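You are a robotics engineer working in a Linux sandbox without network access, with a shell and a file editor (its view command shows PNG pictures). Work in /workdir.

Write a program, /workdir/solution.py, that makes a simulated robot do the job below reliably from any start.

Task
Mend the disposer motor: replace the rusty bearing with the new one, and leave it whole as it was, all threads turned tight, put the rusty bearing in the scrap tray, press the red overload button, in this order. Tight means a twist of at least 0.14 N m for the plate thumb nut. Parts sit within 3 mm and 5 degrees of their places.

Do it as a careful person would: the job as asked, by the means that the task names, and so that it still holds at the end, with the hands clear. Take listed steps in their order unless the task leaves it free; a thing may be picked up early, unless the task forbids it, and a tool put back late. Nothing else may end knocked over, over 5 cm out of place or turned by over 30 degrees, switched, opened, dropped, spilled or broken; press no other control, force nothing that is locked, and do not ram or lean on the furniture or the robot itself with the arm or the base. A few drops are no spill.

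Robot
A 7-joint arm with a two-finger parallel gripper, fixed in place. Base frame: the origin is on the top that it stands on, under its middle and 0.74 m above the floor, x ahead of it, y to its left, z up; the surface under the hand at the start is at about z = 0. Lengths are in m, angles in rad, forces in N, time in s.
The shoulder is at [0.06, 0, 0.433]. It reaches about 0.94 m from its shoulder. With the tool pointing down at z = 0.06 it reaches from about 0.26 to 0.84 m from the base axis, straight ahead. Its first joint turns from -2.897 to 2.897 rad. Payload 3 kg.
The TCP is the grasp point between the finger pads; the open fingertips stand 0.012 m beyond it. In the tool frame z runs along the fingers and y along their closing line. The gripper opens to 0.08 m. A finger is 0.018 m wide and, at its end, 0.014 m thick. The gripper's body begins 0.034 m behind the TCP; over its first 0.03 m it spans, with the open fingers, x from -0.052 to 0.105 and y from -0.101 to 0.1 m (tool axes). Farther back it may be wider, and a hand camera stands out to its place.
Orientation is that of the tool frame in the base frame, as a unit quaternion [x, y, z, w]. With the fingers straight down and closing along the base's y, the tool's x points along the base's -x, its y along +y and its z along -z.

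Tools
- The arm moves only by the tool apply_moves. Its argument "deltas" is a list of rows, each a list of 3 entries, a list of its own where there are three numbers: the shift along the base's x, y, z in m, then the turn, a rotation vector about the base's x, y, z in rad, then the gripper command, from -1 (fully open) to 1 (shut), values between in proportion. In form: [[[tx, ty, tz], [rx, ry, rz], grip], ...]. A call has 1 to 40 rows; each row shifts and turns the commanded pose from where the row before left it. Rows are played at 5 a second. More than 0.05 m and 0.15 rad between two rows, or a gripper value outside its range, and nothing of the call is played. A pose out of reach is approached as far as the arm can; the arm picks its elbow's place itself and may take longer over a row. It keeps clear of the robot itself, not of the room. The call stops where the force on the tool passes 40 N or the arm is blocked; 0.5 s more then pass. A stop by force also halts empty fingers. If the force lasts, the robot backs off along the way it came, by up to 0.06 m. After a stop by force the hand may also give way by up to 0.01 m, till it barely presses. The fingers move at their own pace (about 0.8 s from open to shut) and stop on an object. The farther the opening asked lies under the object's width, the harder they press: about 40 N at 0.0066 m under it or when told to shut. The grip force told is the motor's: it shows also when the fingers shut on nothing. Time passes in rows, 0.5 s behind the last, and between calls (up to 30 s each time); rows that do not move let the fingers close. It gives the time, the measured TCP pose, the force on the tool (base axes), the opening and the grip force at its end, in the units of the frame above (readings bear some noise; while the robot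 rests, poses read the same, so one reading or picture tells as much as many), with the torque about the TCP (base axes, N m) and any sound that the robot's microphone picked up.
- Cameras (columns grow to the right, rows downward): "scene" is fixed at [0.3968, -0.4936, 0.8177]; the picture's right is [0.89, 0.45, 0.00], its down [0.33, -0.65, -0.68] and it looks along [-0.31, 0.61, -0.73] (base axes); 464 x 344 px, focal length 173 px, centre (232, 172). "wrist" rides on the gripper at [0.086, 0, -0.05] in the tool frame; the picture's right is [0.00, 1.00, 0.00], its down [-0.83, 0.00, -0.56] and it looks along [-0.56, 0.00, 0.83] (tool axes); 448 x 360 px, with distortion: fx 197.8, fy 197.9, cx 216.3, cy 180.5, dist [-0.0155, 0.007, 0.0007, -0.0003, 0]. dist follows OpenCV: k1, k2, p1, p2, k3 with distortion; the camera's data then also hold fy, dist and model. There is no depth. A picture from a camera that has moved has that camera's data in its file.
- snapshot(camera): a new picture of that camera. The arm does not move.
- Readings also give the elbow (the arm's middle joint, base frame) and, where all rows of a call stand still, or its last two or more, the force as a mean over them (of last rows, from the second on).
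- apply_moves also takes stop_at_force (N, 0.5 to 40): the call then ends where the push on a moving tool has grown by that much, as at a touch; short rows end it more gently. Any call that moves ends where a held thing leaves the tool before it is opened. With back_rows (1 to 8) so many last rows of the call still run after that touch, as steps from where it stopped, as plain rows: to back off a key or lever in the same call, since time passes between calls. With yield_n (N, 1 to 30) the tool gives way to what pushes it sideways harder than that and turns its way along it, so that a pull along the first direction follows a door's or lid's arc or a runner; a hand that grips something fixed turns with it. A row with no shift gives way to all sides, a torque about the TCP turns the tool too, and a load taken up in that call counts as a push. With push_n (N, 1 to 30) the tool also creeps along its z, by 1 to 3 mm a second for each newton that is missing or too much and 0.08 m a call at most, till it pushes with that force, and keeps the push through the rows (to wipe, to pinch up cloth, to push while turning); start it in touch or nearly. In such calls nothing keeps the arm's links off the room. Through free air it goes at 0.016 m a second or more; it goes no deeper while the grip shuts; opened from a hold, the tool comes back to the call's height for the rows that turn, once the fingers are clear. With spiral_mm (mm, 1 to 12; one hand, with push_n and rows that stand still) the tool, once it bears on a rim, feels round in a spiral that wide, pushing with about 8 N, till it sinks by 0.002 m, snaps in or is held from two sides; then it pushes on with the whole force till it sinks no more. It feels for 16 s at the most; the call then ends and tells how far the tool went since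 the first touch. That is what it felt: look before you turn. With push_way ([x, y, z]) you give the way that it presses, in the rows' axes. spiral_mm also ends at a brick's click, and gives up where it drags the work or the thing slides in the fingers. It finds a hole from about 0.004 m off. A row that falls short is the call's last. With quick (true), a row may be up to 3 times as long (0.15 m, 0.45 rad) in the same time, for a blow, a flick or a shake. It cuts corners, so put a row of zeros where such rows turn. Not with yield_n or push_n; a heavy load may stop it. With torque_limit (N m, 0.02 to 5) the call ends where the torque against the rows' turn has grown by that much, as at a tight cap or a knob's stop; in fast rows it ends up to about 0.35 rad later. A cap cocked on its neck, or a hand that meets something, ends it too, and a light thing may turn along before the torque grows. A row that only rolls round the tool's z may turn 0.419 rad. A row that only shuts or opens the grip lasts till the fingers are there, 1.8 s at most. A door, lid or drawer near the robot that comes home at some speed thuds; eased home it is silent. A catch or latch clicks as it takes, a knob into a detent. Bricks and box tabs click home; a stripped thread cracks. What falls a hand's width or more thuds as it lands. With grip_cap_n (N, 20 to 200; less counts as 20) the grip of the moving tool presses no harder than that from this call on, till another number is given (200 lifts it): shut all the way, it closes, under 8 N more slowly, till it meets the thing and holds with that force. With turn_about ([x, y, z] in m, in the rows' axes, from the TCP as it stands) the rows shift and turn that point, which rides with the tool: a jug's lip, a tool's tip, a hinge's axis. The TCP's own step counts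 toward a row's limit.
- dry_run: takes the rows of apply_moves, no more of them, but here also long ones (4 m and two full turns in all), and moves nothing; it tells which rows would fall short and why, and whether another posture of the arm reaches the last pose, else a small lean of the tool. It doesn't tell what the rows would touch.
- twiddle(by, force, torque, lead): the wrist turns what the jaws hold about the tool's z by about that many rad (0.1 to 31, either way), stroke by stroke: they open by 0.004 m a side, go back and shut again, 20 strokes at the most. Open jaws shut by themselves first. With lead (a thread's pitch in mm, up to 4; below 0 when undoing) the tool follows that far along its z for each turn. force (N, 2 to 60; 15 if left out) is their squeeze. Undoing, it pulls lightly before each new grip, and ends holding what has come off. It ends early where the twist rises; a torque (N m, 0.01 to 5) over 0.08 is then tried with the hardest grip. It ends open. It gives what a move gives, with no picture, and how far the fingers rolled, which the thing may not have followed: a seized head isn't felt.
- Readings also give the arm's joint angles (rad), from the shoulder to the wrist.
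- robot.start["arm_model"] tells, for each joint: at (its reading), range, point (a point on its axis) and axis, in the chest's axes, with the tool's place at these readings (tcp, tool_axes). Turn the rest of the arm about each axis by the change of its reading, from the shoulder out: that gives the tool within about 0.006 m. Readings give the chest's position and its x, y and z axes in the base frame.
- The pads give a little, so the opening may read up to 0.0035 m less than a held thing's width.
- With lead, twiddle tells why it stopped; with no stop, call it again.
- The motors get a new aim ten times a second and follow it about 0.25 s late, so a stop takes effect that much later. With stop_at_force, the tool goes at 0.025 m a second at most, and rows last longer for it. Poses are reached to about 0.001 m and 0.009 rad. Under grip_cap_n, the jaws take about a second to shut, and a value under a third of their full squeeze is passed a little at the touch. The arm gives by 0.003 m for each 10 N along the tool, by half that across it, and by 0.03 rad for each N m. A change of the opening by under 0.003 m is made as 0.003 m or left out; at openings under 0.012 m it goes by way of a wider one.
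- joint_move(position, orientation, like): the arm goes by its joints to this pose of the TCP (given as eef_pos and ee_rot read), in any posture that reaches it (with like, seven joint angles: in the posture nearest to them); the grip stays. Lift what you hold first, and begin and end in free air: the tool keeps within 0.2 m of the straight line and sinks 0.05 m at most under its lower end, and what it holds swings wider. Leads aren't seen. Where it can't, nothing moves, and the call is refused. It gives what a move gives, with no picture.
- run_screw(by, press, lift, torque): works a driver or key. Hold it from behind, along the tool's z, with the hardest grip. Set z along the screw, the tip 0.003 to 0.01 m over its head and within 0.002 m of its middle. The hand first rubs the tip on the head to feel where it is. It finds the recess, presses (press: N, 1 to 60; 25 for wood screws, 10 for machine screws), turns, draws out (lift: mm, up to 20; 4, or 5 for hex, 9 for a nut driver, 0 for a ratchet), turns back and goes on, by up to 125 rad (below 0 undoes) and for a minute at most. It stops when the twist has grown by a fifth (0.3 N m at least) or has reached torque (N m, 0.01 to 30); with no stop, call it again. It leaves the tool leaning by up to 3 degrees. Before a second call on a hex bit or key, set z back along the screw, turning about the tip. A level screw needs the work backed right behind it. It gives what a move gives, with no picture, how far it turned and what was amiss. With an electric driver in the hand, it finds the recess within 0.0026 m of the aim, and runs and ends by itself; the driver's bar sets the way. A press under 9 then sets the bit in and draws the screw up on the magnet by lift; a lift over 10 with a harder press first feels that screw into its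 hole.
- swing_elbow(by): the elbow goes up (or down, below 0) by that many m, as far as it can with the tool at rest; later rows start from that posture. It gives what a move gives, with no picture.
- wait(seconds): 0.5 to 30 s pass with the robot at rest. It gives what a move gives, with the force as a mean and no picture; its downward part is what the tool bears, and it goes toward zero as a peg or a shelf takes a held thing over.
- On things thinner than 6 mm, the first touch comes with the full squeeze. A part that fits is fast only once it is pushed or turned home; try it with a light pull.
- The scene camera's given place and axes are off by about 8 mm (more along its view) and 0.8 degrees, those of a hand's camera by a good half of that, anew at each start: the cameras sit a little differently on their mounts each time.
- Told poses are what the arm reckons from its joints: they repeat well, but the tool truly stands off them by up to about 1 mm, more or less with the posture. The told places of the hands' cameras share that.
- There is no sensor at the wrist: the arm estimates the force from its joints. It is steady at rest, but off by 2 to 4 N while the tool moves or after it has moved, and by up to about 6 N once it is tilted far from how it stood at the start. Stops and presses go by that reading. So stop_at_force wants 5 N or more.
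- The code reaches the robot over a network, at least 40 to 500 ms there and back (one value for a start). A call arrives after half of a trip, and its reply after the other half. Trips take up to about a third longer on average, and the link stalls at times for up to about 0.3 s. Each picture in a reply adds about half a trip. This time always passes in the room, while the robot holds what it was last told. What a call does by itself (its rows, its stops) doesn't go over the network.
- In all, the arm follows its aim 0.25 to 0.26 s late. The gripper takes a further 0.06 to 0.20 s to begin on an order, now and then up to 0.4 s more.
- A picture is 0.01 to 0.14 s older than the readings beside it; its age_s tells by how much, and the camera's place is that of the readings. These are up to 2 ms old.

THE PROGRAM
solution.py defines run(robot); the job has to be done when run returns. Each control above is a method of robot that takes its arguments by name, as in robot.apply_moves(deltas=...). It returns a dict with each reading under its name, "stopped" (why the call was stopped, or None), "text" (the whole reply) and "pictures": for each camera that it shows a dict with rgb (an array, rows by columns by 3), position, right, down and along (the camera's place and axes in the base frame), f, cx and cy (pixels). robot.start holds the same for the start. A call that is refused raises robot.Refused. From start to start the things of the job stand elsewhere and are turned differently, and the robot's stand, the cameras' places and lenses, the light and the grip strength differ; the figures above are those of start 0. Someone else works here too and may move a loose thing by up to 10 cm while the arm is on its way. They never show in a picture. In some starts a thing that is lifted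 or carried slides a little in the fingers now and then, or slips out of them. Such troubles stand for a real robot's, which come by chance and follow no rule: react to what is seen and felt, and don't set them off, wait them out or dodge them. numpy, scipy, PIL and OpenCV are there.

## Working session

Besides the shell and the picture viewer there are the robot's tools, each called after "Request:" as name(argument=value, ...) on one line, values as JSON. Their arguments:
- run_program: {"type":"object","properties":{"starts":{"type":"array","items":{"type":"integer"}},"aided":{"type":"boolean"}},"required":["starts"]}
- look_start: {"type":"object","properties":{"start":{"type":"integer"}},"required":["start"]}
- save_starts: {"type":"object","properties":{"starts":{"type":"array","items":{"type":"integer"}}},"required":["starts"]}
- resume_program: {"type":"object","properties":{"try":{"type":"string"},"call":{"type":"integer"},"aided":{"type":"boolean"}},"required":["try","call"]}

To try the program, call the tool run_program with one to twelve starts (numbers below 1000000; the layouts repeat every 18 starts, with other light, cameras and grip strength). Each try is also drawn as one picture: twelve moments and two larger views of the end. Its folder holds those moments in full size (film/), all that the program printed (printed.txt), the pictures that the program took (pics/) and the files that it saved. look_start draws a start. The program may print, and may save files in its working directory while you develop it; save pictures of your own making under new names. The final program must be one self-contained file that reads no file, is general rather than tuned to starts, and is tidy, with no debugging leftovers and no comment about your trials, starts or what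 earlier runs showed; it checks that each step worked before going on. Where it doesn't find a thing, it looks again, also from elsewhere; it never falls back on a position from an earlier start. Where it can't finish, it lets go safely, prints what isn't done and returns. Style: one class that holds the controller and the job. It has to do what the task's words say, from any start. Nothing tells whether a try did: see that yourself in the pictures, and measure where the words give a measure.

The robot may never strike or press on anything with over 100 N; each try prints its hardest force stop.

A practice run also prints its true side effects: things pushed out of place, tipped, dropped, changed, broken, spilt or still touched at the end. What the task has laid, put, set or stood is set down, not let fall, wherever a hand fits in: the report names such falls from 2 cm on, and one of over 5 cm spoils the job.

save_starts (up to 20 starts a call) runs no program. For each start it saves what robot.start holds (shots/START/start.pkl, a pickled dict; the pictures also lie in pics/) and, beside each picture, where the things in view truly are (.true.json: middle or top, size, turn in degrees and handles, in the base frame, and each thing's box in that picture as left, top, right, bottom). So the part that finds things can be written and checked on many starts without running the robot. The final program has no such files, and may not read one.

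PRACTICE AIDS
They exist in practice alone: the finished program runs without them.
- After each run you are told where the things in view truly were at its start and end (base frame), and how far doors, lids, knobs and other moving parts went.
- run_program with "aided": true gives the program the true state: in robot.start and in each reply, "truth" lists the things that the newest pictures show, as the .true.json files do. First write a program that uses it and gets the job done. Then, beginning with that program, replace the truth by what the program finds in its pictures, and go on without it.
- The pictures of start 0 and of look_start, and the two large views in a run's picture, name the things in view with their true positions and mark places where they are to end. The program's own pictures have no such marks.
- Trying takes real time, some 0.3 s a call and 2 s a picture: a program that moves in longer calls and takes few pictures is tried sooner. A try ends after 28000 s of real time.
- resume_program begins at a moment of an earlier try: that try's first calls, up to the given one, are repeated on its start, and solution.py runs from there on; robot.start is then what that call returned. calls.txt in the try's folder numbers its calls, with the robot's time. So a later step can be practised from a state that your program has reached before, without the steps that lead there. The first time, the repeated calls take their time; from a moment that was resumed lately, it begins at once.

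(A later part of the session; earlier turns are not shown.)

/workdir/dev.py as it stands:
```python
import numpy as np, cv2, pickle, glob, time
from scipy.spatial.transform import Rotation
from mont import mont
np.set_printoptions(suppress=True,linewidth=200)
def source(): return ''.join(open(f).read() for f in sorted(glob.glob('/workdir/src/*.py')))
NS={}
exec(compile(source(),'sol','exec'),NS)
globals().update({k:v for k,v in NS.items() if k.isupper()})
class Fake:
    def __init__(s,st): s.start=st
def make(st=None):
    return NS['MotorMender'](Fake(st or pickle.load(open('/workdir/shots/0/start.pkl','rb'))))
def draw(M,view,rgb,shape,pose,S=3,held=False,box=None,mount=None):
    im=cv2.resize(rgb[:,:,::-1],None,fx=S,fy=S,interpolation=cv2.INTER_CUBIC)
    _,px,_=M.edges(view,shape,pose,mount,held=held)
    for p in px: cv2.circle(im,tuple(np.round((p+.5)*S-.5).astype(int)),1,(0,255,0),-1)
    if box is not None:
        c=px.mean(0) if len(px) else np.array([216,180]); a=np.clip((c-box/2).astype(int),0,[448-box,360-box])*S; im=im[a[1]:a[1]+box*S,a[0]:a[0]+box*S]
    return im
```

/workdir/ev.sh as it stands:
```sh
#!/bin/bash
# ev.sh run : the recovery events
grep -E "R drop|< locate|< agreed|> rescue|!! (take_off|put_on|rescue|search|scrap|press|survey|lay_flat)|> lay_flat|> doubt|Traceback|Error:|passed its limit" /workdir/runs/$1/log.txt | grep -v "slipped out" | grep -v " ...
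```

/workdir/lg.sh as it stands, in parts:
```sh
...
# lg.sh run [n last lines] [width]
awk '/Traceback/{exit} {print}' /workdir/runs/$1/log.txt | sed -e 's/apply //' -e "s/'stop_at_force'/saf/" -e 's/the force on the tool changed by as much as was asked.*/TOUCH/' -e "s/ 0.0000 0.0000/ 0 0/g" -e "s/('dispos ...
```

Request:
run_program(starts=[0,1,3,7,8,10,12,13,14,15,17,9], aided=true)

```text
start 0: the program ran to its end; ended at 90 s after 61 calls; force stops 0; side effects: none; picture: runs/030_start0/film.png
truly, at the start (base frame, m): jammed disposer motor middle [0.482, 0.182, 0.083], turned -43.0 degrees; new bearing middle [0.244, 0.137, 0.01], turned -11.0 degrees; motor end plate middle [0.482, 0.182, 0.16], turned -43.0 degrees; plate thumb nut middle [0.432, 0.228, 0.16], turned -43.0 degrees; plate thumb nut middle [0.533, 0.135, 0.16], turned -43.0 degrees; jam scrap top [0.708, 0.22, 0.004], turned 19.0 degrees; red overload button middle [0.469, 0.123, 0.153], slid to -0.0 (shut 0.0, open 0.004); grinding chamber leaflet middle [0.615, 0.578, 0.813], turned 0.0 degrees
truly, at the end (base frame, m): jammed disposer motor middle [0.482, 0.182, 0.083], turned -43.0 degrees; new bearing middle [0.244, 0.137, 0.01], turned -11.0 degrees; motor end plate middle [0.482, 0.182, 0.16], turned -43.0 degrees; jam scrap top [0.708, 0.22, 0.004], turned 19.0 degrees; spare bearing tray middle [0.244, 0.137, 0.006], turned -11.0 degrees
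truly, parts that move: red overload button slides from 0 (shut) to 4 (open) mm: -0 at the start, -0 to -0 on the way, -0 at the end
r0.19 flip0 tilt0 mid0.215 unreachable
r0.19 flip0 tilt0 mid0.12 unreachable
r0.19 flip0 tilt0.25 mid0.215 unreachable
r0.19 flip0 tilt0.25 mid0.12 j3_0 -0.6 -0.02 +0.13 +0.20 +0.26 +0.22 +0.17 +0.18 [-2.3, -0.9, 2.5, 2.8, 1.9, 0.7, -1.2] j3 end 1.5
r0.19 flip0 tilt0.4 mid0.215 j3_0 0.1 +0.00 +0.23 +0.25 +0.27 +0.25 +0.23 +0.22 [-2.3, -1.0, 2.5, 2.7, 1.6, 0.8, -1.0] j3 end 1.6
r0.19 flip0 tilt0.4 mid0.12 j3_0 0.1 +0.00 +0.04 +0.07 +0.06 +0.07 +0.05 -0.01 [-0.2, 0.7, 0.0, 2.8, 0.9, 0.1, -0.7] j3 end -0.7
r0.19 flip0 tilt0.55 mid0.215 j3_0 -0.7 +0.02 -0.07 +0.09 +0.10 +0.09 -0.08 +0.02 [0.0, 0.7, -0.2, 2.7, 0.8, 0.4, -0.6] j3 end -0.8
r0.19 flip0 tilt0.55 mid0.12 j3_0 -0.8 +0.02 +0.07 +0.09 +0.10 +0.09 +0.07 +0.02 [0.0, 0.7, -0.2, 2.7, 0.8, 0.4, -0.6] j3 end -0.8

start 1: the program ran to its end; ended at 113 s after 68 calls; force stops 0; side effects: none; picture: runs/030_start1/film.png
truly, at the start (base frame, m): jammed disposer motor middle [0.46, 0.064, 0.083], turned -6.0 degrees; new bearing middle [0.256, 0.088, 0.01], turned 1.0 degrees; motor end plate middle [0.46, 0.064, 0.16], turned -6.0 degrees; plate thumb nut middle [0.391, 0.071, 0.16], turned -6.0 degrees; plate thumb nut middle [0.528, 0.057, 0.16], turned -6.0 degrees; jam scrap top [0.665, 0.113, 0.004], turned -21.0 degrees; red overload button middle [0.484, 0.009, 0.153], slid to -0.0 (shut 0.0, open 0.004)
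truly, at the end (base frame, m): jammed disposer motor middle [0.46, 0.064, 0.083], turned -6.0 degrees; new bearing middle [0.256, 0.088, 0.01], turned 1.0 degrees; motor end plate middle [0.46, 0.064, 0.16], turned -6.0 degrees; spare bearing tray middle [0.256, 0.088, 0.006], turned 1.0 degrees
truly, parts that move: red overload button slides from 0 (shut) to 4 (open) mm: -0 at the start, -0 to -0 on the way, -0 at the end
r0.21 flip0 tilt0 mid0.215 unreachable
r0.21 flip0 tilt0 mid0.12 unreachable
r0.21 flip0 tilt0.25 mid0.215 j3_0 -0.3 -0.01 +0.29 +0.32 +0.32 +0.32 +0.30 +0.31 [-2.1, -1.3, 2.3, 2.8, 1.9, 1.2, -1.0] j3 end 1.6
r0.21 flip0 tilt0.25 mid0.12 j3_0 0.1 +0.00 +0.24 +0.26 +0.29 +0.27 +0.24 +0.23 [-2.4, -1.0, 2.4, 2.7, 1.8, 0.8, -1.1] j3 end 1.6
r0.21 flip0 tilt0.4 mid0.215 j3_0 0.1 +0.00 +0.09 -0.10 -0.10 -0.09 +0.11 +0.01 [-1.1, 0.7, 0.2, 2.7, -1.0, 0.2, 0.8] j3 end 1.0
r0.21 flip0 tilt0.4 mid0.12 j3_0 1.0 +0.01 -0.07 -0.10 -0.11 -0.10 -0.07 +0.01 [-1.2, 0.7, 0.2, 2.7, -1.1, 0.3, 0.8] j3 end 1.0
r0.21 flip0 tilt0.55 mid0.215 j3_0 0.9 -0.02 +0.08 -0.11 -0.12 -0.11 +0.09 -0.04 [-1.3, 0.7, 0.3, 2.7, -0.8, 0.5, 0.6] j3 end 1.0
r0.21 flip0 tilt0.55 mid0.12 j3_0 1.0 -0.03 -0.09 -0.12 -0.13 -0.12 -0.09 -0.03 [-1.3, 0.7, 0.3, 2.7, -0.9, 0.5, 0.6] j3 end 1.0

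start 3: the program ran to its end; ended at 107 s after 72 calls; force stops 0; side effects: none; picture: runs/030_start3/film.png
truly, at the start (base frame, m): jammed disposer motor middle [0.48, 0.222, 0.083], turned -4.0 degrees; new bearing middle [0.219, 0.144, 0.01], turned 2.0 degrees; motor end plate middle [0.48, 0.222, 0.16], turned -4.0 degrees; plate thumb nut middle [0.411, 0.226, 0.16], turned -4.0 degrees; plate thumb nut middle [0.549, 0.217, 0.16], turned -4.0 degrees; jam scrap top [0.713, 0.228, 0.004], turned -20.0 degrees; red overload button middle [0.507, 0.168, 0.153], slid to -0.0 (shut 0.0, open 0.004)
truly, at the end (base frame, m): jammed disposer motor middle [0.48, 0.222, 0.083], turned -4.0 degrees; new bearing middle [0.219, 0.144, 0.01], turned 2.0 degrees; motor end plate middle [0.48, 0.222, 0.16], turned -4.0 degrees; jam scrap top [0.713, 0.228, 0.004], turned -20.0 degrees; spare bearing tray middle [0.219, 0.144, 0.006], turned 2.0 degrees
truly, parts that move: red overload button slides from 0 (shut) to 4 (open) mm: -0 at the start, -0 to -0 on the way, -0 at the end
r0.23 flip0 tilt0 mid0.215 unreachable
r0.23 flip0 tilt0 mid0.12 j3_0 -0.2 -0.01 +0.19 +0.23 +0.27 +0.23 +0.19 +0.16 [-2.2, -0.9, 2.5, 2.7, 2.2, 0.7, -1.4] j3 end 1.4
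r0.23 flip0 tilt0.25 mid0.215 j3_0 0.2 +0.00 +0.26 +0.29 +0.30 +0.29 +0.26 +0.26 [-2.1, -1.1, 2.3, 2.7, 1.8, 1.0, -1.1] j3 end 1.6
r0.23 flip0 tilt0.25 mid0.12 j3_0 0.1 +0.00 -0.01 -0.01 +0.00 -0.01 -0.01 +0.00 [-0.4, 0.6, -0.1, 2.9, -0.2, -0.1, 0.2] j3 end 0.1
r0.23 flip0 tilt0.4 mid0.215 j3_0 0.1 +0.00 +0.01 -0.02 -0.01 -0.02 +0.02 +0.00 [-0.5, 0.6, -0.0, 2.8, -0.2, 0.1, 0.2] j3 end 0.2
r0.23 flip0 tilt0.4 mid0.12 j3_0 0.2 +0.00 -0.01 -0.01 -0.01 -0.01 -0.01 +0.00 [-0.4, 0.6, 0.0, 2.8, -0.2, 0.1, 0.1] j3 end 0.1
r0.23 flip0 tilt0.55 mid0.215 j3_0 0.1 -0.00 +0.01 -0.02 -0.02 -0.02 +0.01 -0.00 [-0.5, 0.6, 0.1, 2.7, -0.2, 0.4, 0.1] j3 end 0.2
r0.23 flip0 tilt0.55 mid0.12 j3_0 0.1 -0.00 -0.02 -0.02 -0.03 -0.02 -0.02 -0.00 [-0.5, 0.6, 0.1, 2.7, -0.2, 0.4, 0.1] j3 end 0.2

start 7: the program ran to its end; ended at 112 s after 70 calls; force stops 0; side effects: none; picture: runs/030_start7/film.png
truly, at the start (base frame, m): jammed disposer motor middle [0.505, 0.115, 0.083], turned -5.0 degrees; new bearing middle [0.284, 0.132, 0.01], turned -34.0 degrees; motor end plate middle [0.505, 0.115, 0.16], turned -5.0 degrees; plate thumb nut middle [0.436, 0.12, 0.16], turned -5.0 degrees; plate thumb nut middle [0.574, 0.109, 0.16], turned -5.0 degrees; jam scrap top [0.779, 0.049, 0.004], turned 31.0 degrees; red overload button middle [0.531, 0.06, 0.153], slid to -0.0 (shut 0.0, open 0.004)
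truly, at the end (base frame, m): jammed disposer motor middle [0.505, 0.115, 0.083], turned -5.0 degrees; new bearing middle [0.284, 0.132, 0.01], turned -34.0 degrees; motor end plate middle [0.505, 0.115, 0.16], turned -5.0 degrees; jam scrap top [0.779, 0.049, 0.004], turned 31.0 degrees; spare bearing tray middle [0.284, 0.132, 0.006], turned -34.0 degrees
truly, parts that move: red overload button slides from 0 (shut) to 4 (open) mm: -0 at the start, -0 to -0 on the way, -0 at the end
r0.25 flip0 tilt0 mid0.215 unreachable
r0.25 flip0 tilt0 mid0.12 j3_0 -0.3 -0.02 +0.21 +0.24 +0.28 +0.24 +0.20 +0.18 [-2.4, -1.0, 2.4, 2.7, 2.1, 0.7, -1.4] j3 end 1.4
r0.25 flip0 tilt0.25 mid0.215 j3_0 0.1 +0.00 -0.00 +0.00 +0.00 +0.00 -0.00 -0.00 [-0.6, 0.6, 0.0, 2.8, 0.0, -0.1, -0.0] j3 end -0.1
r0.25 flip0 tilt0.25 mid0.12 j3_0 -0.1 -0.00 +0.00 +0.00 +0.00 +0.00 +0.00 -0.00 [-0.6, 0.6, 0.0, 2.8, 0.0, -0.1, -0.0] j3 end -0.0
r0.25 flip0 tilt0.4 mid0.215 j3_0 -0.1 -0.00 -0.00 +0.00 +0.00 +0.00 -0.00 -0.00 [-0.6, 0.6, -0.0, 2.7, 0.0, 0.2, -0.0] j3 end -0.1
r0.25 flip0 tilt0.4 mid0.12 j3_0 -0.1 -0.00 +0.01 +0.00 +0.00 +0.00 +0.00 -0.00 [-0.6, 0.6, -0.0, 2.7, 0.0, 0.2, -0.0] j3 end -0.1
r0.25 flip0 tilt0.55 mid0.215 j3_0 -0.1 +0.00 -0.00 +0.01 +0.01 +0.01 -0.00 +0.00 [-0.6, 0.6, -0.0, 2.6, 0.0, 0.4, -0.0] j3 end -0.1
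r0.25 flip0 tilt0.55 mid0.12 j3_0 -0.1 +0.00 +0.00 +0.01 +0.01 +0.01 +0.00 +0.00 [-0.6, 0.6, -0.0, 2.6, 0.0, 0.4, -0.0] j3 end -0.1

start 8: the program ran to its end; ended at 116 s after 82 calls; force stops 0; side effects: none; picture: runs/030_start8/film.png
truly, at the start (base frame, m): jammed disposer motor middle [0.523, 0.099, 0.083], turned -55.0 degrees; new bearing middle [0.239, 0.109, 0.01], turned -17.0 degrees; motor end plate middle [0.523, 0.099, 0.16], turned -55.0 degrees; plate thumb nut middle [0.483, 0.155, 0.16], turned -55.0 degrees; plate thumb nut middle [0.563, 0.043, 0.16], turned -55.0 degrees; jam scrap top [0.753, 0.209, 0.004], turned 5.0 degrees; red overload button middle [0.498, 0.044, 0.153], slid to -0.0 (shut 0.0, open 0.004)
truly, at the end (base frame, m): jammed disposer motor middle [0.523, 0.099, 0.083], turned -55.0 degrees; new bearing middle [0.239, 0.109, 0.01], turned -17.0 degrees; motor end plate middle [0.523, 0.099, 0.16], turned -55.0 degrees; jam scrap top [0.753, 0.209, 0.004], turned 5.0 degrees; spare bearing tray middle [0.239, 0.109, 0.006], turned -17.0 degrees
truly, parts that move: red overload button slides from 0 (shut) to 4 (open) mm: -0 at the start, -0 to -0 on the way, -0 at the end
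r0.27 flip0 tilt0 mid0.215 j3_0 -0.2 -0.01 +0.18 +0.23 +0.28 +0.26 +0.20 +0.19 [-2.4, -1.0, 2.4, 2.7, 2.1, 0.7, -1.3] j3 end 1.4
r0.27 flip0 tilt0 mid0.12 j3_0 0.1 +0.01 -0.00 +0.03 +0.06 +0.03 -0.00 +0.04 [-0.3, 0.8, -0.4, 2.8, -0.6, -0.5, 0.6] j3 end 0.6
r0.27 flip0 tilt0.25 mid0.215 j3_0 0.6 +0.02 +0.05 -0.06 -0.04 -0.06 +0.06 +0.03 [-0.8, 0.6, -0.0, 2.7, -0.8, 0.1, 0.6] j3 end 0.8
r0.27 flip0 tilt0.25 mid0.12 j3_0 0.7 +0.03 -0.06 -0.07 -0.06 -0.07 -0.06 +0.03 [-0.9, 0.6, 0.0, 2.7, -0.9, 0.1, 0.7] j3 end 0.8
r0.27 flip0 tilt0.4 mid0.215 j3_0 0.7 +0.01 +0.04 -0.08 -0.09 -0.08 +0.04 +0.01 [-1.1, 0.7, 0.2, 2.6, -0.7, 0.3, 0.5] j3 end 0.8
r0.27 flip0 tilt0.4 mid0.12 j3_0 0.7 +0.01 -0.07 -0.08 -0.09 -0.08 -0.06 +0.01 [-1.1, 0.7, 0.2, 2.6, -0.7, 0.3, 0.5] j3 end 0.7
r0.27 flip0 tilt0.55 mid0.215 j3_0 0.7 -0.02 +0.01 -0.09 -0.10 -0.08 +0.01 -0.02 [-1.1, 0.7, 0.3, 2.6, -0.6, 0.5, 0.4] j3 end 0.7
r0.27 flip0 tilt0.55 mid0.12 j3_0 0.6 -0.01 -0.06 -0.08 -0.09 -0.08 -0.06 -0.01 [-1.1, 0.7, 0.3, 2.6, -0.5, 0.5, 0.4] j3 end 0.6

start 10: the program ran to its end; ended at 109 s after 75 calls; force stops 0; side effects: none; picture: runs/030_start10/film.png
truly, at the start (base frame, m): jammed disposer motor middle [0.399, 0.15, 0.083], turned -6.0 degrees; new bearing middle [0.204, 0.156, 0.01], turned -4.0 degrees; motor end plate middle [0.399, 0.15, 0.16], turned -6.0 degrees; plate thumb nut middle [0.33, 0.157, 0.16], turned -6.0 degrees; plate thumb nut middle [0.467, 0.143, 0.16], turned -6.0 degrees; jam scrap top [0.629, 0.212, 0.004], turned -47.0 degrees; red overload button middle [0.423, 0.095, 0.153], slid to -0.0 (shut 0.0, open 0.004)
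truly, at the end (base frame, m): jammed disposer motor middle [0.399, 0.15, 0.083], turned -6.0 degrees; new bearing middle [0.204, 0.156, 0.01], turned -4.0 degrees; motor end plate middle [0.399, 0.15, 0.16], turned -6.0 degrees; spare bearing tray middle [0.204, 0.156, 0.006], turned -4.0 degrees
truly, parts that move: red overload button slides from 0 (shut) to 4 (open) mm: -0 at the start, -0 to -0 on the way, -0 at the end
r0.29 flip0 tilt0 mid0.215 unreachable
r0.29 flip0 tilt0 mid0.12 j3_0 -0.4 -0.03 +0.01 -0.01 -0.04 -0.01 +0.01 -0.04 [-0.7, 0.8, 0.3, 2.8, 0.6, -0.4, -0.6] j3 end -0.6
r0.29 flip0 tilt0.25 mid0.215 j3_0 -0.6 -0.02 -0.03 +0.06 +0.05 +0.06 -0.04 -0.03 [-0.2, 0.6, -0.0, 2.7, 0.7, 0.1, -0.5] j3 end -0.7
r0.29 flip0 tilt0.25 mid0.12 j3_0 -0.7 -0.02 +0.05 +0.06 +0.06 +0.07 +0.06 -0.03 [-0.2, 0.6, -0.1, 2.7, 0.8, 0.1, -0.6] j3 end -0.7
r0.29 flip0 tilt0.4 mid0.215 j3_0 -0.7 -0.01 -0.02 +0.08 +0.09 +0.08 -0.03 -0.01 [0.0, 0.7, -0.3, 2.6, 0.7, 0.4, -0.5] j3 end -0.8
r0.29 flip0 tilt0.4 mid0.12 j3_0 -0.7 -0.01 +0.07 +0.09 +0.09 +0.08 +0.07 -0.01 [0.0, 0.7, -0.3, 2.6, 0.7, 0.4, -0.5] j3 end -0.8
r0.29 flip0 tilt0.55 mid0.215 j3_0 -0.7 +0.02 +0.00 +0.09 +0.10 +0.09 +0.00 +0.02 [0.1, 0.7, -0.3, 2.5, 0.6, 0.6, -0.4] j3 end -0.7
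r0.29 flip0 tilt0.55 mid0.12 j3_0 -0.7 +0.02 +0.07 +0.09 +0.10 +0.09 +0.07 +0.02 [0.0, 0.7, -0.3, 2.5, 0.6, 0.6, -0.4] j3 end -0.7

start 12: the program ran to its end; ended at 46 s after 27 calls; force stops 0; side effects: none; picture: runs/030_start12/film.png
truly, at the start (base frame, m): jammed disposer motor middle [0.493, 0.15, 0.083], turned -37.0 degrees; new bearing middle [0.204, 0.082, 0.01], turned -17.0 degrees; motor end plate middle [0.493, 0.15, 0.16], turned -37.0 degrees; plate thumb nut middle [0.438, 0.191, 0.16], turned -37.0 degrees; plate thumb nut middle [0.548, 0.108, 0.16], turned -37.0 degrees; jam scrap top [0.77, 0.13, 0.004], turned 36.0 degrees; red overload button middle [0.486, 0.09, 0.153], slid to -0.0 (shut 0.0, open 0.004)
truly, at the end (base frame, m): jammed disposer motor middle [0.493, 0.15, 0.083], turned -37.0 degrees; new bearing middle [0.204, 0.082, 0.01], turned -17.0 degrees; jam scrap top [0.77, 0.13, 0.004], turned 36.0 degrees; spare bearing tray middle [0.204, 0.082, 0.006], turned -17.0 degrees
truly, parts that move: red overload button slides from 0 (shut) to 4 (open) mm: -0 at the start, -0 to -0 on the way, -0 at the end
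r0.19 flip1 tilt0.12 mid0.215 unreachable
r0.19 flip1 tilt0.12 mid0.12 unreachable
r0.19 flip1 tilt0.25 mid0.215 unreachable
r0.19 flip1 tilt0.25 mid0.12 unreachable
r0.19 flip1 tilt0.4 mid0.215 unreachable
r0.19 flip1 tilt0.4 mid0.12 j3_0 -1.2 -0.02 +0.08 +0.07 +0.02 +0.03 +0.04 -0.01 [-0.5, 0.6, 0.1, 2.8, 0.8, 0.1, -3.6] j3 end -0.6

start 13: the program ran to its end; ended at 72 s after 41 calls; force stops 0; side effects: none; picture: runs/030_start13/film.png
truly, at the start (base frame, m): jammed disposer motor middle [0.407, 0.145, 0.083], turned 2.0 degrees; new bearing middle [0.198, 0.175, 0.01], turned 3.0 degrees; motor end plate middle [0.407, 0.145, 0.16], turned 2.0 degrees; plate thumb nut middle [0.338, 0.143, 0.16], turned 2.0 degrees; plate thumb nut middle [0.476, 0.148, 0.16], turned 2.0 degrees; jam scrap top [0.65, 0.169, 0.004], turned 8.0 degrees; red overload button middle [0.438, 0.095, 0.153], slid to -0.0 (shut 0.0, open 0.004); grinding chamber leaflet middle [0.465, 0.579, 0.813], turned 0.0 degrees
truly, at the end (base frame, m): jammed disposer motor middle [0.407, 0.145, 0.083], turned 2.0 degrees; new bearing middle [0.198, 0.175, 0.01], turned 3.0 degrees; motor end plate middle [0.407, 0.145, 0.16], turned 2.0 degrees; plate thumb nut middle [0.338, 0.143, 0.16], turned 2.0 degrees; spare bearing tray middle [0.198, 0.175, 0.006], turned 3.0 degrees
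truly, parts that move: red overload button slides from 0 (shut) to 4 (open) mm: -0 at the start, -0 to -0 on the way, -0 at the end
r0.21 flip1 tilt0.12 mid0.215 unreachable
r0.21 flip1 tilt0.12 mid0.12 unreachable
r0.21 flip1 tilt0.25 mid0.215 unreachable
r0.21 flip1 tilt0.25 mid0.12 j3_0 -0.2 -0.01 +0.06 +0.03 -0.02 +0.01 +0.05 -0.04 [-0.6, 0.7, 0.3, 2.8, 0.8, -0.2, -3.7] j3 end -0.9
r0.21 flip1 tilt0.4 mid0.215 j3_0 -0.9 -0.01 -0.11 +0.08 +0.04 +0.04 -0.12 -0.02 [-0.3, 0.6, 0.0, 2.8, 0.8, 0.2, -3.6] j3 end -1.2
r0.21 flip1 tilt0.4 mid0.12 j3_0 -1.2 -0.02 +0.09 +0.09 +0.04 +0.04 +0.03 -0.00 [-0.3, 0.6, 0.0, 2.8, 0.8, 0.2, -3.6] j3 end -0.4

start 14: the program ran to its end; ended at 68 s after 48 calls; force stops 0; side effects: none; picture: runs/030_start14/film.png
truly, at the start (base frame, m): jammed disposer motor middle [0.516, 0.197, 0.083], turned 19.0 degrees; new bearing middle [0.191, 0.181, 0.01], turned 28.0 degrees; motor end plate middle [0.516, 0.197, 0.16], turned 19.0 degrees; plate thumb nut middle [0.451, 0.174, 0.16], turned 19.0 degrees; plate thumb nut middle [0.582, 0.22, 0.16], turned 19.0 degrees; jam scrap top [0.774, 0.2, 0.004], turned -38.0 degrees; red overload button middle [0.562, 0.158, 0.153], slid to -0.0 (shut 0.0, open 0.004)
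truly, at the end (base frame, m): jammed disposer motor middle [0.516, 0.197, 0.083], turned 19.0 degrees; new bearing middle [0.191, 0.181, 0.01], turned 28.0 degrees; motor end plate middle [0.516, 0.197, 0.16], turned 19.0 degrees; jam scrap top [0.774, 0.2, 0.004], turned -38.0 degrees; spare bearing tray middle [0.191, 0.181, 0.006], turned 28.0 degrees
truly, parts that move: red overload button slides from 0 (shut) to 4 (open) mm: -0 at the start, -0 to -0 on the way, -0 at the end
r0.23 flip1 tilt0.12 mid0.215 unreachable
r0.23 flip1 tilt0.12 mid0.12 j3_0 -0.6 -0.03 +0.03 -0.01 -0.04 -0.01 +0.03 +0.09 [-0.7, 0.7, 0.3, 2.9, 0.5, -0.4, -3.5] j3 end -2.0
r0.23 flip1 tilt0.25 mid0.215 unreachable
r0.23 flip1 tilt0.25 mid0.12 j3_0 -1.0 -0.05 +0.07 +0.04 -0.00 +0.01 +0.02 -0.01 [-0.5, 0.7, 0.2, 2.8, 0.8, -0.1, -3.7] j3 end -0.2
r0.23 flip1 tilt0.4 mid0.215 j3_0 -0.2 -0.00 -0.02 +0.03 +0.01 +0.01 -0.02 -0.00 [-0.4, 0.6, 0.0, 2.8, 0.4, 0.1, -3.3] j3 end -0.2
r0.23 flip1 tilt0.4 mid0.12 j3_0 -0.2 -0.00 +0.01 +0.02 +0.01 +0.02 +0.01 -0.00 [-0.4, 0.6, 0.0, 2.8, 0.4, 0.1, -3.3] j3 end -0.2

start 15: the program ran to its end; ended at 86 s after 62 calls; force stops 0; side effects: none; picture: runs/030_start15/film.png
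truly, at the start (base frame, m): jammed disposer motor middle [0.563, 0.109, 0.083], turned 44.0 degrees; new bearing middle [0.299, 0.119, 0.01], turned 27.0 degrees; motor end plate middle [0.563, 0.109, 0.16], turned 44.0 degrees; plate thumb nut middle [0.514, 0.061, 0.16], turned 44.0 degrees; plate thumb nut middle [0.613, 0.157, 0.16], turned 44.0 degrees; jam scrap top [0.793, 0.153, 0.004], turned 19.0 degrees; blue work t-shirt middle [0.402, 0.427, 0.04], its own corners (two of the hem, then the upper outer ends) [[0.392, 0.31, 0.002], [0.383, 0.438, 0.002], [0.506, 0.326, 0.002], [0.331, 0.354, 0.001]], the middle of its top edge [0.426, 0.56, 0.005], 13% lying open
truly, at the end (base frame, m): jammed disposer motor middle [0.563, 0.109, 0.083], turned 44.0 degrees; new bearing middle [0.299, 0.119, 0.01], turned 27.0 degrees; motor end plate middle [0.563, 0.109, 0.16], turned 44.0 degrees; jam scrap top [0.793, 0.153, 0.004], turned 19.0 degrees; spare bearing tray middle [0.299, 0.119, 0.006], turned 27.0 degrees
r0.25 flip1 tilt0.12 mid0.215 j3_0 -0.1 -0.00 +0.17 +0.07! +0.07! +0.07! +0.17 +0.12 [-2.9, -0.2, 2.5, 3.0, 0.9, 0.2, -3.6] j3 end 1.3
r0.25 flip1 tilt0.12 mid0.12 j3_0 0.2 +0.01 -0.02 -0.01 +0.00 -0.01 -0.02 +0.02 [-0.6, 0.7, -0.1, 2.9, -0.3, -0.3, -2.7] j3 end 0.4
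r0.25 flip1 tilt0.25 mid0.215 j3_0 0.4 +0.01 +0.03 -0.03 -0.03 -0.04 +0.05 +0.02 [-0.7, 0.6, -0.0, 2.8, -0.3, -0.1, -2.8] j3 end 0.5
r0.25 flip1 tilt0.25 mid0.12 j3_0 0.5 +0.01 -0.03 -0.04 -0.03 -0.04 -0.04 +0.02 [-0.7, 0.6, -0.0, 2.8, -0.4, -0.1, -2.7] j3 end 0.6
r0.25 flip1 tilt0.4 mid0.215 j3_0 0.6 +0.00 +0.04 -0.06 -0.07 -0.07 +0.04 +0.01 [-0.9, 0.6, 0.1, 2.7, -0.5, 0.2, -2.7] j3 end 0.6
r0.25 flip1 tilt0.4 mid0.12 j3_0 0.6 +0.00 -0.05 -0.07 -0.07 -0.07 -0.05 +0.01 [-1.0, 0.6, 0.1, 2.7, -0.5, 0.2, -2.7] j3 end 0.6

start 17: the program ran to its end; ended at 98 s after 62 calls; force stops 0; side effects: none; picture: runs/030_start17/film.png
truly, at the start (base frame, m): jammed disposer motor middle [0.52, 0.153, 0.083], turned -31.0 degrees; new bearing middle [0.297, 0.208, 0.01], turned 5.0 degrees; motor end plate middle [0.52, 0.153, 0.16], turned -31.0 degrees; plate thumb nut middle [0.461, 0.188, 0.16], turned -31.0 degrees; plate thumb nut middle [0.579, 0.117, 0.16], turned -31.0 degrees; jam scrap top [0.745, 0.098, 0.004], turned 4.0 degrees; red overload button middle [0.519, 0.093, 0.153], slid to -0.0 (shut 0.0, open 0.004)
truly, at the end (base frame, m): jammed disposer motor middle [0.52, 0.153, 0.083], turned -31.0 degrees; new bearing middle [0.297, 0.208, 0.01], turned 5.0 degrees; motor end plate middle [0.52, 0.153, 0.16], turned -31.0 degrees; jam scrap top [0.745, 0.098, 0.004], turned 4.0 degrees; spare bearing tray middle [0.297, 0.208, 0.006], turned 5.0 degrees
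truly, parts that move: red overload button slides from 0 (shut) to 4 (open) mm: -0 at the start, -0 to -0 on the way, -0 at the end
r0.27 flip1 tilt0.12 mid0.215 j3_0 -1.2 -0.08 -0.10 +0.02 -0.02 +0.00 -0.09 -0.06 [-0.7, 0.7, 0.3, 2.8, 0.6, -0.2, -3.6] j3 end -0.9
r0.27 flip1 tilt0.12 mid0.12 j3_0 -1.0 -0.06 +0.06 +0.02 -0.02 +0.01 +0.02 -0.02 [-0.7, 0.7, 0.2, 2.8, 0.5, -0.2, -3.5] j3 end -0.4
r0.27 flip1 tilt0.25 mid0.215 j3_0 -0.4 -0.01 -0.03 +0.04 +0.01 +0.01 -0.01 -0.01 [-0.5, 0.6, 0.1, 2.8, 0.4, 0.0, -3.4] j3 end -0.2
r0.27 flip1 tilt0.25 mid0.12 j3_0 -0.2 -0.01 +0.02 +0.02 +0.00 +0.01 +0.01 -0.01 [-0.5, 0.6, 0.1, 2.8, 0.4, 0.0, -3.3] j3 end -0.2
r0.27 flip1 tilt0.4 mid0.215 j3_0 -0.2 -0.00 -0.01 +0.02 +0.02 +0.02 -0.01 -0.00 [-0.5, 0.6, -0.0, 2.7, 0.3, 0.2, -3.3] j3 end -0.2
r0.27 flip1 tilt0.4 mid0.12 j3_0 -0.2 -0.00 +0.01 +0.02 +0.01 +0.02 +0.01 -0.00 [-0.5, 0.6, -0.0, 2.7, 0.3, 0.2, -3.3] j3 end -0.2

start 9: the program ran to its end; ended at 83 s after 62 calls; force stops 0; side effects: none; picture: runs/030_start9/film.png
truly, at the start (base frame, m): jammed disposer motor middle [0.411, -0.142, 0.083], turned -64.0 degrees; new bearing middle [0.3, 0.056, 0.01], turned -16.0 degrees; motor end plate middle [0.411, -0.142, 0.16], turned -64.0 degrees; plate thumb nut middle [0.381, -0.08, 0.16], turned -64.0 degrees; plate thumb nut middle [0.442, -0.203, 0.16], turned -64.0 degrees; jam scrap top [0.627, -0.295, 0.004], turned -14.0 degrees; red overload button middle [0.378, -0.191, 0.153], slid to -0.0 (shut 0.0, open 0.004)
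truly, at the end (base frame, m): jammed disposer motor middle [0.411, -0.142, 0.083], turned -64.0 degrees; new bearing middle [0.3, 0.056, 0.01], turned -16.0 degrees; motor end plate middle [0.411, -0.142, 0.16], turned -64.0 degrees; plate thumb nut middle [0.381, -0.08, 0.16], turned -64.0 degrees; jam scrap top [0.627, -0.295, 0.004], turned -14.0 degrees; spare bearing tray middle [0.3, 0.056, 0.006], turned -16.0 degrees
truly, parts that move: red overload button slides from 0 (shut) to 4 (open) mm: -0 at the start, -0 to -0 on the way, -0 at the end
r0.29 flip1 tilt0.12 mid0.215 j3_0 -0.4 -0.02 -0.03 +0.01 -0.01 +0.01 -0.02 -0.02 [-1.3, 0.7, 0.2, 2.8, 0.5, -0.2, -3.4] j3 end -0.3
r0.29 flip1 tilt0.12 mid0.12 j3_0 -0.3 -0.02 +0.03 +0.01 -0.01 +0.01 +0.02 -0.02 [-1.3, 0.7, 0.2, 2.8, 0.4, -0.2, -3.4] j3 end -0.3
r0.29 flip1 tilt0.25 mid0.215 j3_0 -0.3 -0.01 -0.02 +0.03 +0.01 +0.02 -0.01 -0.01 [-1.2, 0.6, 0.1, 2.7, 0.4, 0.1, -3.3] j3 end -0.2
r0.29 flip1 tilt0.25 mid0.12 j3_0 -0.2 -0.01 +0.02 +0.03 +0.01 +0.02 +0.02 -0.01 [-1.2, 0.6, 0.0, 2.7, 0.4, 0.1, -3.3] j3 end -0.2
r0.29 flip1 tilt0.4 mid0.215 j3_0 -0.2 -0.00 -0.01 +0.03 +0.03 +0.03 -0.01 -0.00 [-1.1, 0.6, -0.1, 2.6, 0.4, 0.3, -3.3] j3 end -0.3
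r0.29 flip1 tilt0.4 mid0.12 j3_0 -0.3 -0.00 +0.03 +0.03 +0.03 +0.03 +0.02 -0.00 [-1.1, 0.6, -0.1, 2.6, 0.4, 0.3, -3.3] j3 end -0.3
```

```bash
cd /workdir && ./ev.sh 028_start10 700 | tail -3; grep -n "R drop new" -A400 runs/028_start10/log.txt | grep -E "snap|> rescue|!!|stop_at_force': 8" | sed -e "s/('disposer motor'[^)]*)//; s/('otor end plate'[^)]*)//; s/('late thumb nut'[^)]*)//g; s/('jam scrap'[^)]*)//" | grep -B1 -A2 "> rescue" | cut -c1-260 | head -30; python3 - <<'E'
import pickle
I=pickle.load(open('things.pkl','rb'))
for s in (0,1,10,13):
    print(s,[(k,t.get('centre'),t.get('size'),t.get('yaw')) for k,t in I[s].items() if 'tray' in k])
E
cat t4.py
```

```text
 drop collar 0.016 L0.68,z0.118,a0.99 RESC LAY A2.82 
 drop new bearing 0.151 A2.93 RESC !! rescue ('the new bearing could not be lifted') A2.94 RESC !! rescue ('the new bearing could not be lifted') A2.91 RESC !! rescue ('the new bearing could not be lifted') A2.85 L0.31,z0.013,a0.86 A0.88 L0.19,z0.003,a0.99 A1.95 L0.29,z0.005,a0.99 A2.90 L0.08,z0.016,a0.07 L0.21,z0.030,a0.23 L0.23,z0.011,a0.95 L0.18,z0.143,a0.22 A2.96 L0.30,z0.012,a0.89 A2.97 L0.30,z0.010,a0.90 RESC !! rescue ('the new bearing could not be lifted') A2.84 L0.31,z0.013,a0.87 A0.87 L0.18,z0.147,a0.50 A2.90 L0.09,z0.015,a0.10 A1.90 L0.28,z0.005,a0.99 L0.21,z0.033,a0.41 L0.22,z0.011,a0.95 L0.17,z0.143,a0.21 A2.97 L0.29,z0.011,a0.89 A2.99 L0.30,z0.011,a0.90 RESC !! rescue ('the new

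401- #304 snap
407-> rescue {name:new bearing,pose:[0.2737 0.2362 0.0000 0.0000 0.0000 0.0000],lost:True,misses:()} [0.2737 0.2362 0.0055] [0.0000 0.0000 1.0000]
418- #314 apply t=598 n=17 {'stop_at_force': 8} p=[0.2735 0.2355 0.0230] f=[-1.4,1.7,2.7] tz=0.05 gap=0.0486 j=[-1.3,-0.9,2.5,2.5,1.9,0.5,0.1] stopped in row 15: the force on the tool changed by as much as was asked; the commanded pose now lies on the row's li
422- !! rescue RuntimeError('the new bearing could not be lifted')
--
432- #326 snap
438-> rescue {name:new bearing,pose:[0.2716 0.2303 0.0000 0.0000 0.0000 0.0000],lost:True,misses:(([0.2737 0.2362 0.0055],-0.5988))} [0.2716 0.2303 0.0055] [0.0000 0.0000 1.0000]
449- #336 apply t=640 n=17 {'stop_at_force': 8} p=[0.2717 0.2300 0.0233] f=[-0.5,0.4,0.6] tz=0.16 gap=0.0489 j=[1.1,0.7,-0.3,2.7,-0.7,-0.4,1.6] stopped in row 14: the force on the tool changed by as much as was asked; the commanded pose now lies on the row's l
453- !! rescue RuntimeError('the new bearing could not be lifted')
--
463- #348 snap
469-> rescue {name:new bearing,pose:[0.2720 0.2307 0.0000 0.0000 0.0000 0.0000],lost:True,misses:(([0.2737 0.2362 0.0055],-0.5988),([0.2716 0.2303 0.0055],-0.1659))} [0.2720 0.2307 0.0055] [0.0000 0.0000 1.0000]
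479- #357 apply t=680 n=16 {'stop_at_force': 8} p=[0.2697 0.2296 0.0252] f=[-0.8,0.5,1.1] tz=0.07 gap=0.0486 j=[0.5,0.7,0.2,2.5,-2.5,0.3,-0.3] stopped in row 13: the force on the tool changed by as much as was asked; the commanded pose now lies on the row's li
483- !! rescue RuntimeError('the new bearing could not be lifted')
--
580- #416 snap
587-> rescue {name:new bearing,pose:[0.2719 0.2302 0.0000 0.0000 0.0000 0.0000],lost:True,misses:(([0.2737 0.2362 0.0055],-0.5988),([0.2716 0.2303 0.0055],-0.1659),([0.2720 0.2307 0.0055],3.463))} [0.2719 0.2302 0.0055] [0.0000 0.0000 1.0000]
595- #423 apply t=849 n=16 {'stop_at_force': 8} p=[0.2722 0.2347 0.0281] f=[-0.2,0.7,2.0] tz=0.21 gap=0.0489 j=[1.1,0.7,-0.3,2.6,-0.7,0.0,-0.2] stopped in row 13: the force on the tool changed by as much as was asked; the commanded pose now lies on the row's l
599- !! rescue RuntimeError('the new bearing could not be lifted')
--
696- #482 snap
703-> rescue {name:new bearing,pose:[0.2721 0.2303 0.0000 0.0000 0.0000 0.0000],lost:True,misses:(([0.2737 0.2362 0.0055],-0.5988),([0.2716 0.2303 0.0055],-0.1659),([0.2720 0.2307 0.0055],3.463),([0.2719 0.2302 0.0055],1.797))} [0.2721 0.2303 0.0055] [0.0000 0
714- #492 apply t=1017 n=17 {'stop_at_force': 8} p=[0.2721 0.2305 0.0233] f=[0.2,2.1,0.1] tz=-0.12 gap=0.0489 j=[0.8,0.7,-0.0,2.8,-0.1,-0.3,1.6] stopped in row 14: the force on the tool changed by as much as was asked; the commanded pose now lies on the row's 
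718- !! rescue RuntimeError('the new bearing could not be lifted')
0 [('scrap tray', [0.708, 0.22, 0.011], [0.13, 0.11, 0.022], 19.0), ('spare bearing tray', [0.244, 0.137, 0.006], [0.13, 0.11, 0.011], -11.0)]
1 [('scrap tray', [0.665, 0.113, 0.011], [0.13, 0.11, 0.022], -21.0), ('spare bearing tray', [0.256, 0.088, 0.006], [0.13, 0.11, 0.011], 1.0)]
10 [('spare bearing tray', [0.204, 0.156, 0.006], [0.13, 0.11, 0.011], -4.0), ('scrap tray', [0.629, 0.212, 0.011], [0.13, 0.11, 0.022], -47.0)]
13 [('spare bearing tray', [0.198, 0.175, 0.006], [0.13, 0.11, 0.011], 3.0), ('scrap tray', [0.65, 0.169, 0.011], [0.13, 0.11, 0.022], 8.0)]
from dev import *
import json,sys
def looks(run):
    L=pickle.load(open(f'/workdir/runs/{run}/looks.pkl','rb')); F=sorted(glob.glob(f'/workdir/runs/{run}/pics/*_wrist.png'))
    F=F[len(F)-len(L):]
    return {l['n']:dict(l,file=f) for l,f in zip(L,F)}
def restore(l,M=None):
    M=M or make(); M.state=l['state']; M.follow_arm(); M.mount=l['mount'].copy(); M.motor=l['motor']; M.held=l['held']; M.hold=l['hold']; M.fitted=dict(l['fitted']); M.lying=l['lying']; M.calibrated=True
    j=json.load(open(l['file'][:-3]+'json')); j['rgb']=cv2.imread(l['file'])[:,:,::-1].copy()
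    v=M.develop(j,l['state']['finger_gap']); v['tool']=M.tool.as_matrix()
    return M,v,j['rgb']
if __name__=='__main__':
  for run in ('011_start2','011_start3','011_start10','011_start17'):
    L=looks(run); ns=[n for n in L if not L[n]['mount'].any()]
    M,v,_=restore(L[ns[0]]); M.calibrated=False; sh=M.motor_shape()
    p=M.sightings(v,sh,M.motor,.15)[0][1]; o=[]
    for n in ns[3:8]:
        M,v,_=restore(L[n]); M.calibrated=False; M.mount[2]+=p[2]
        s=M.sightings(v,sh,M.motor,.13,count=2); o.append((round(s[0][0],2),round(s[0][1][2]*1000,1),round(s[0][1][3],3)) if s else None)
    print(run,p.round(4),o)
```

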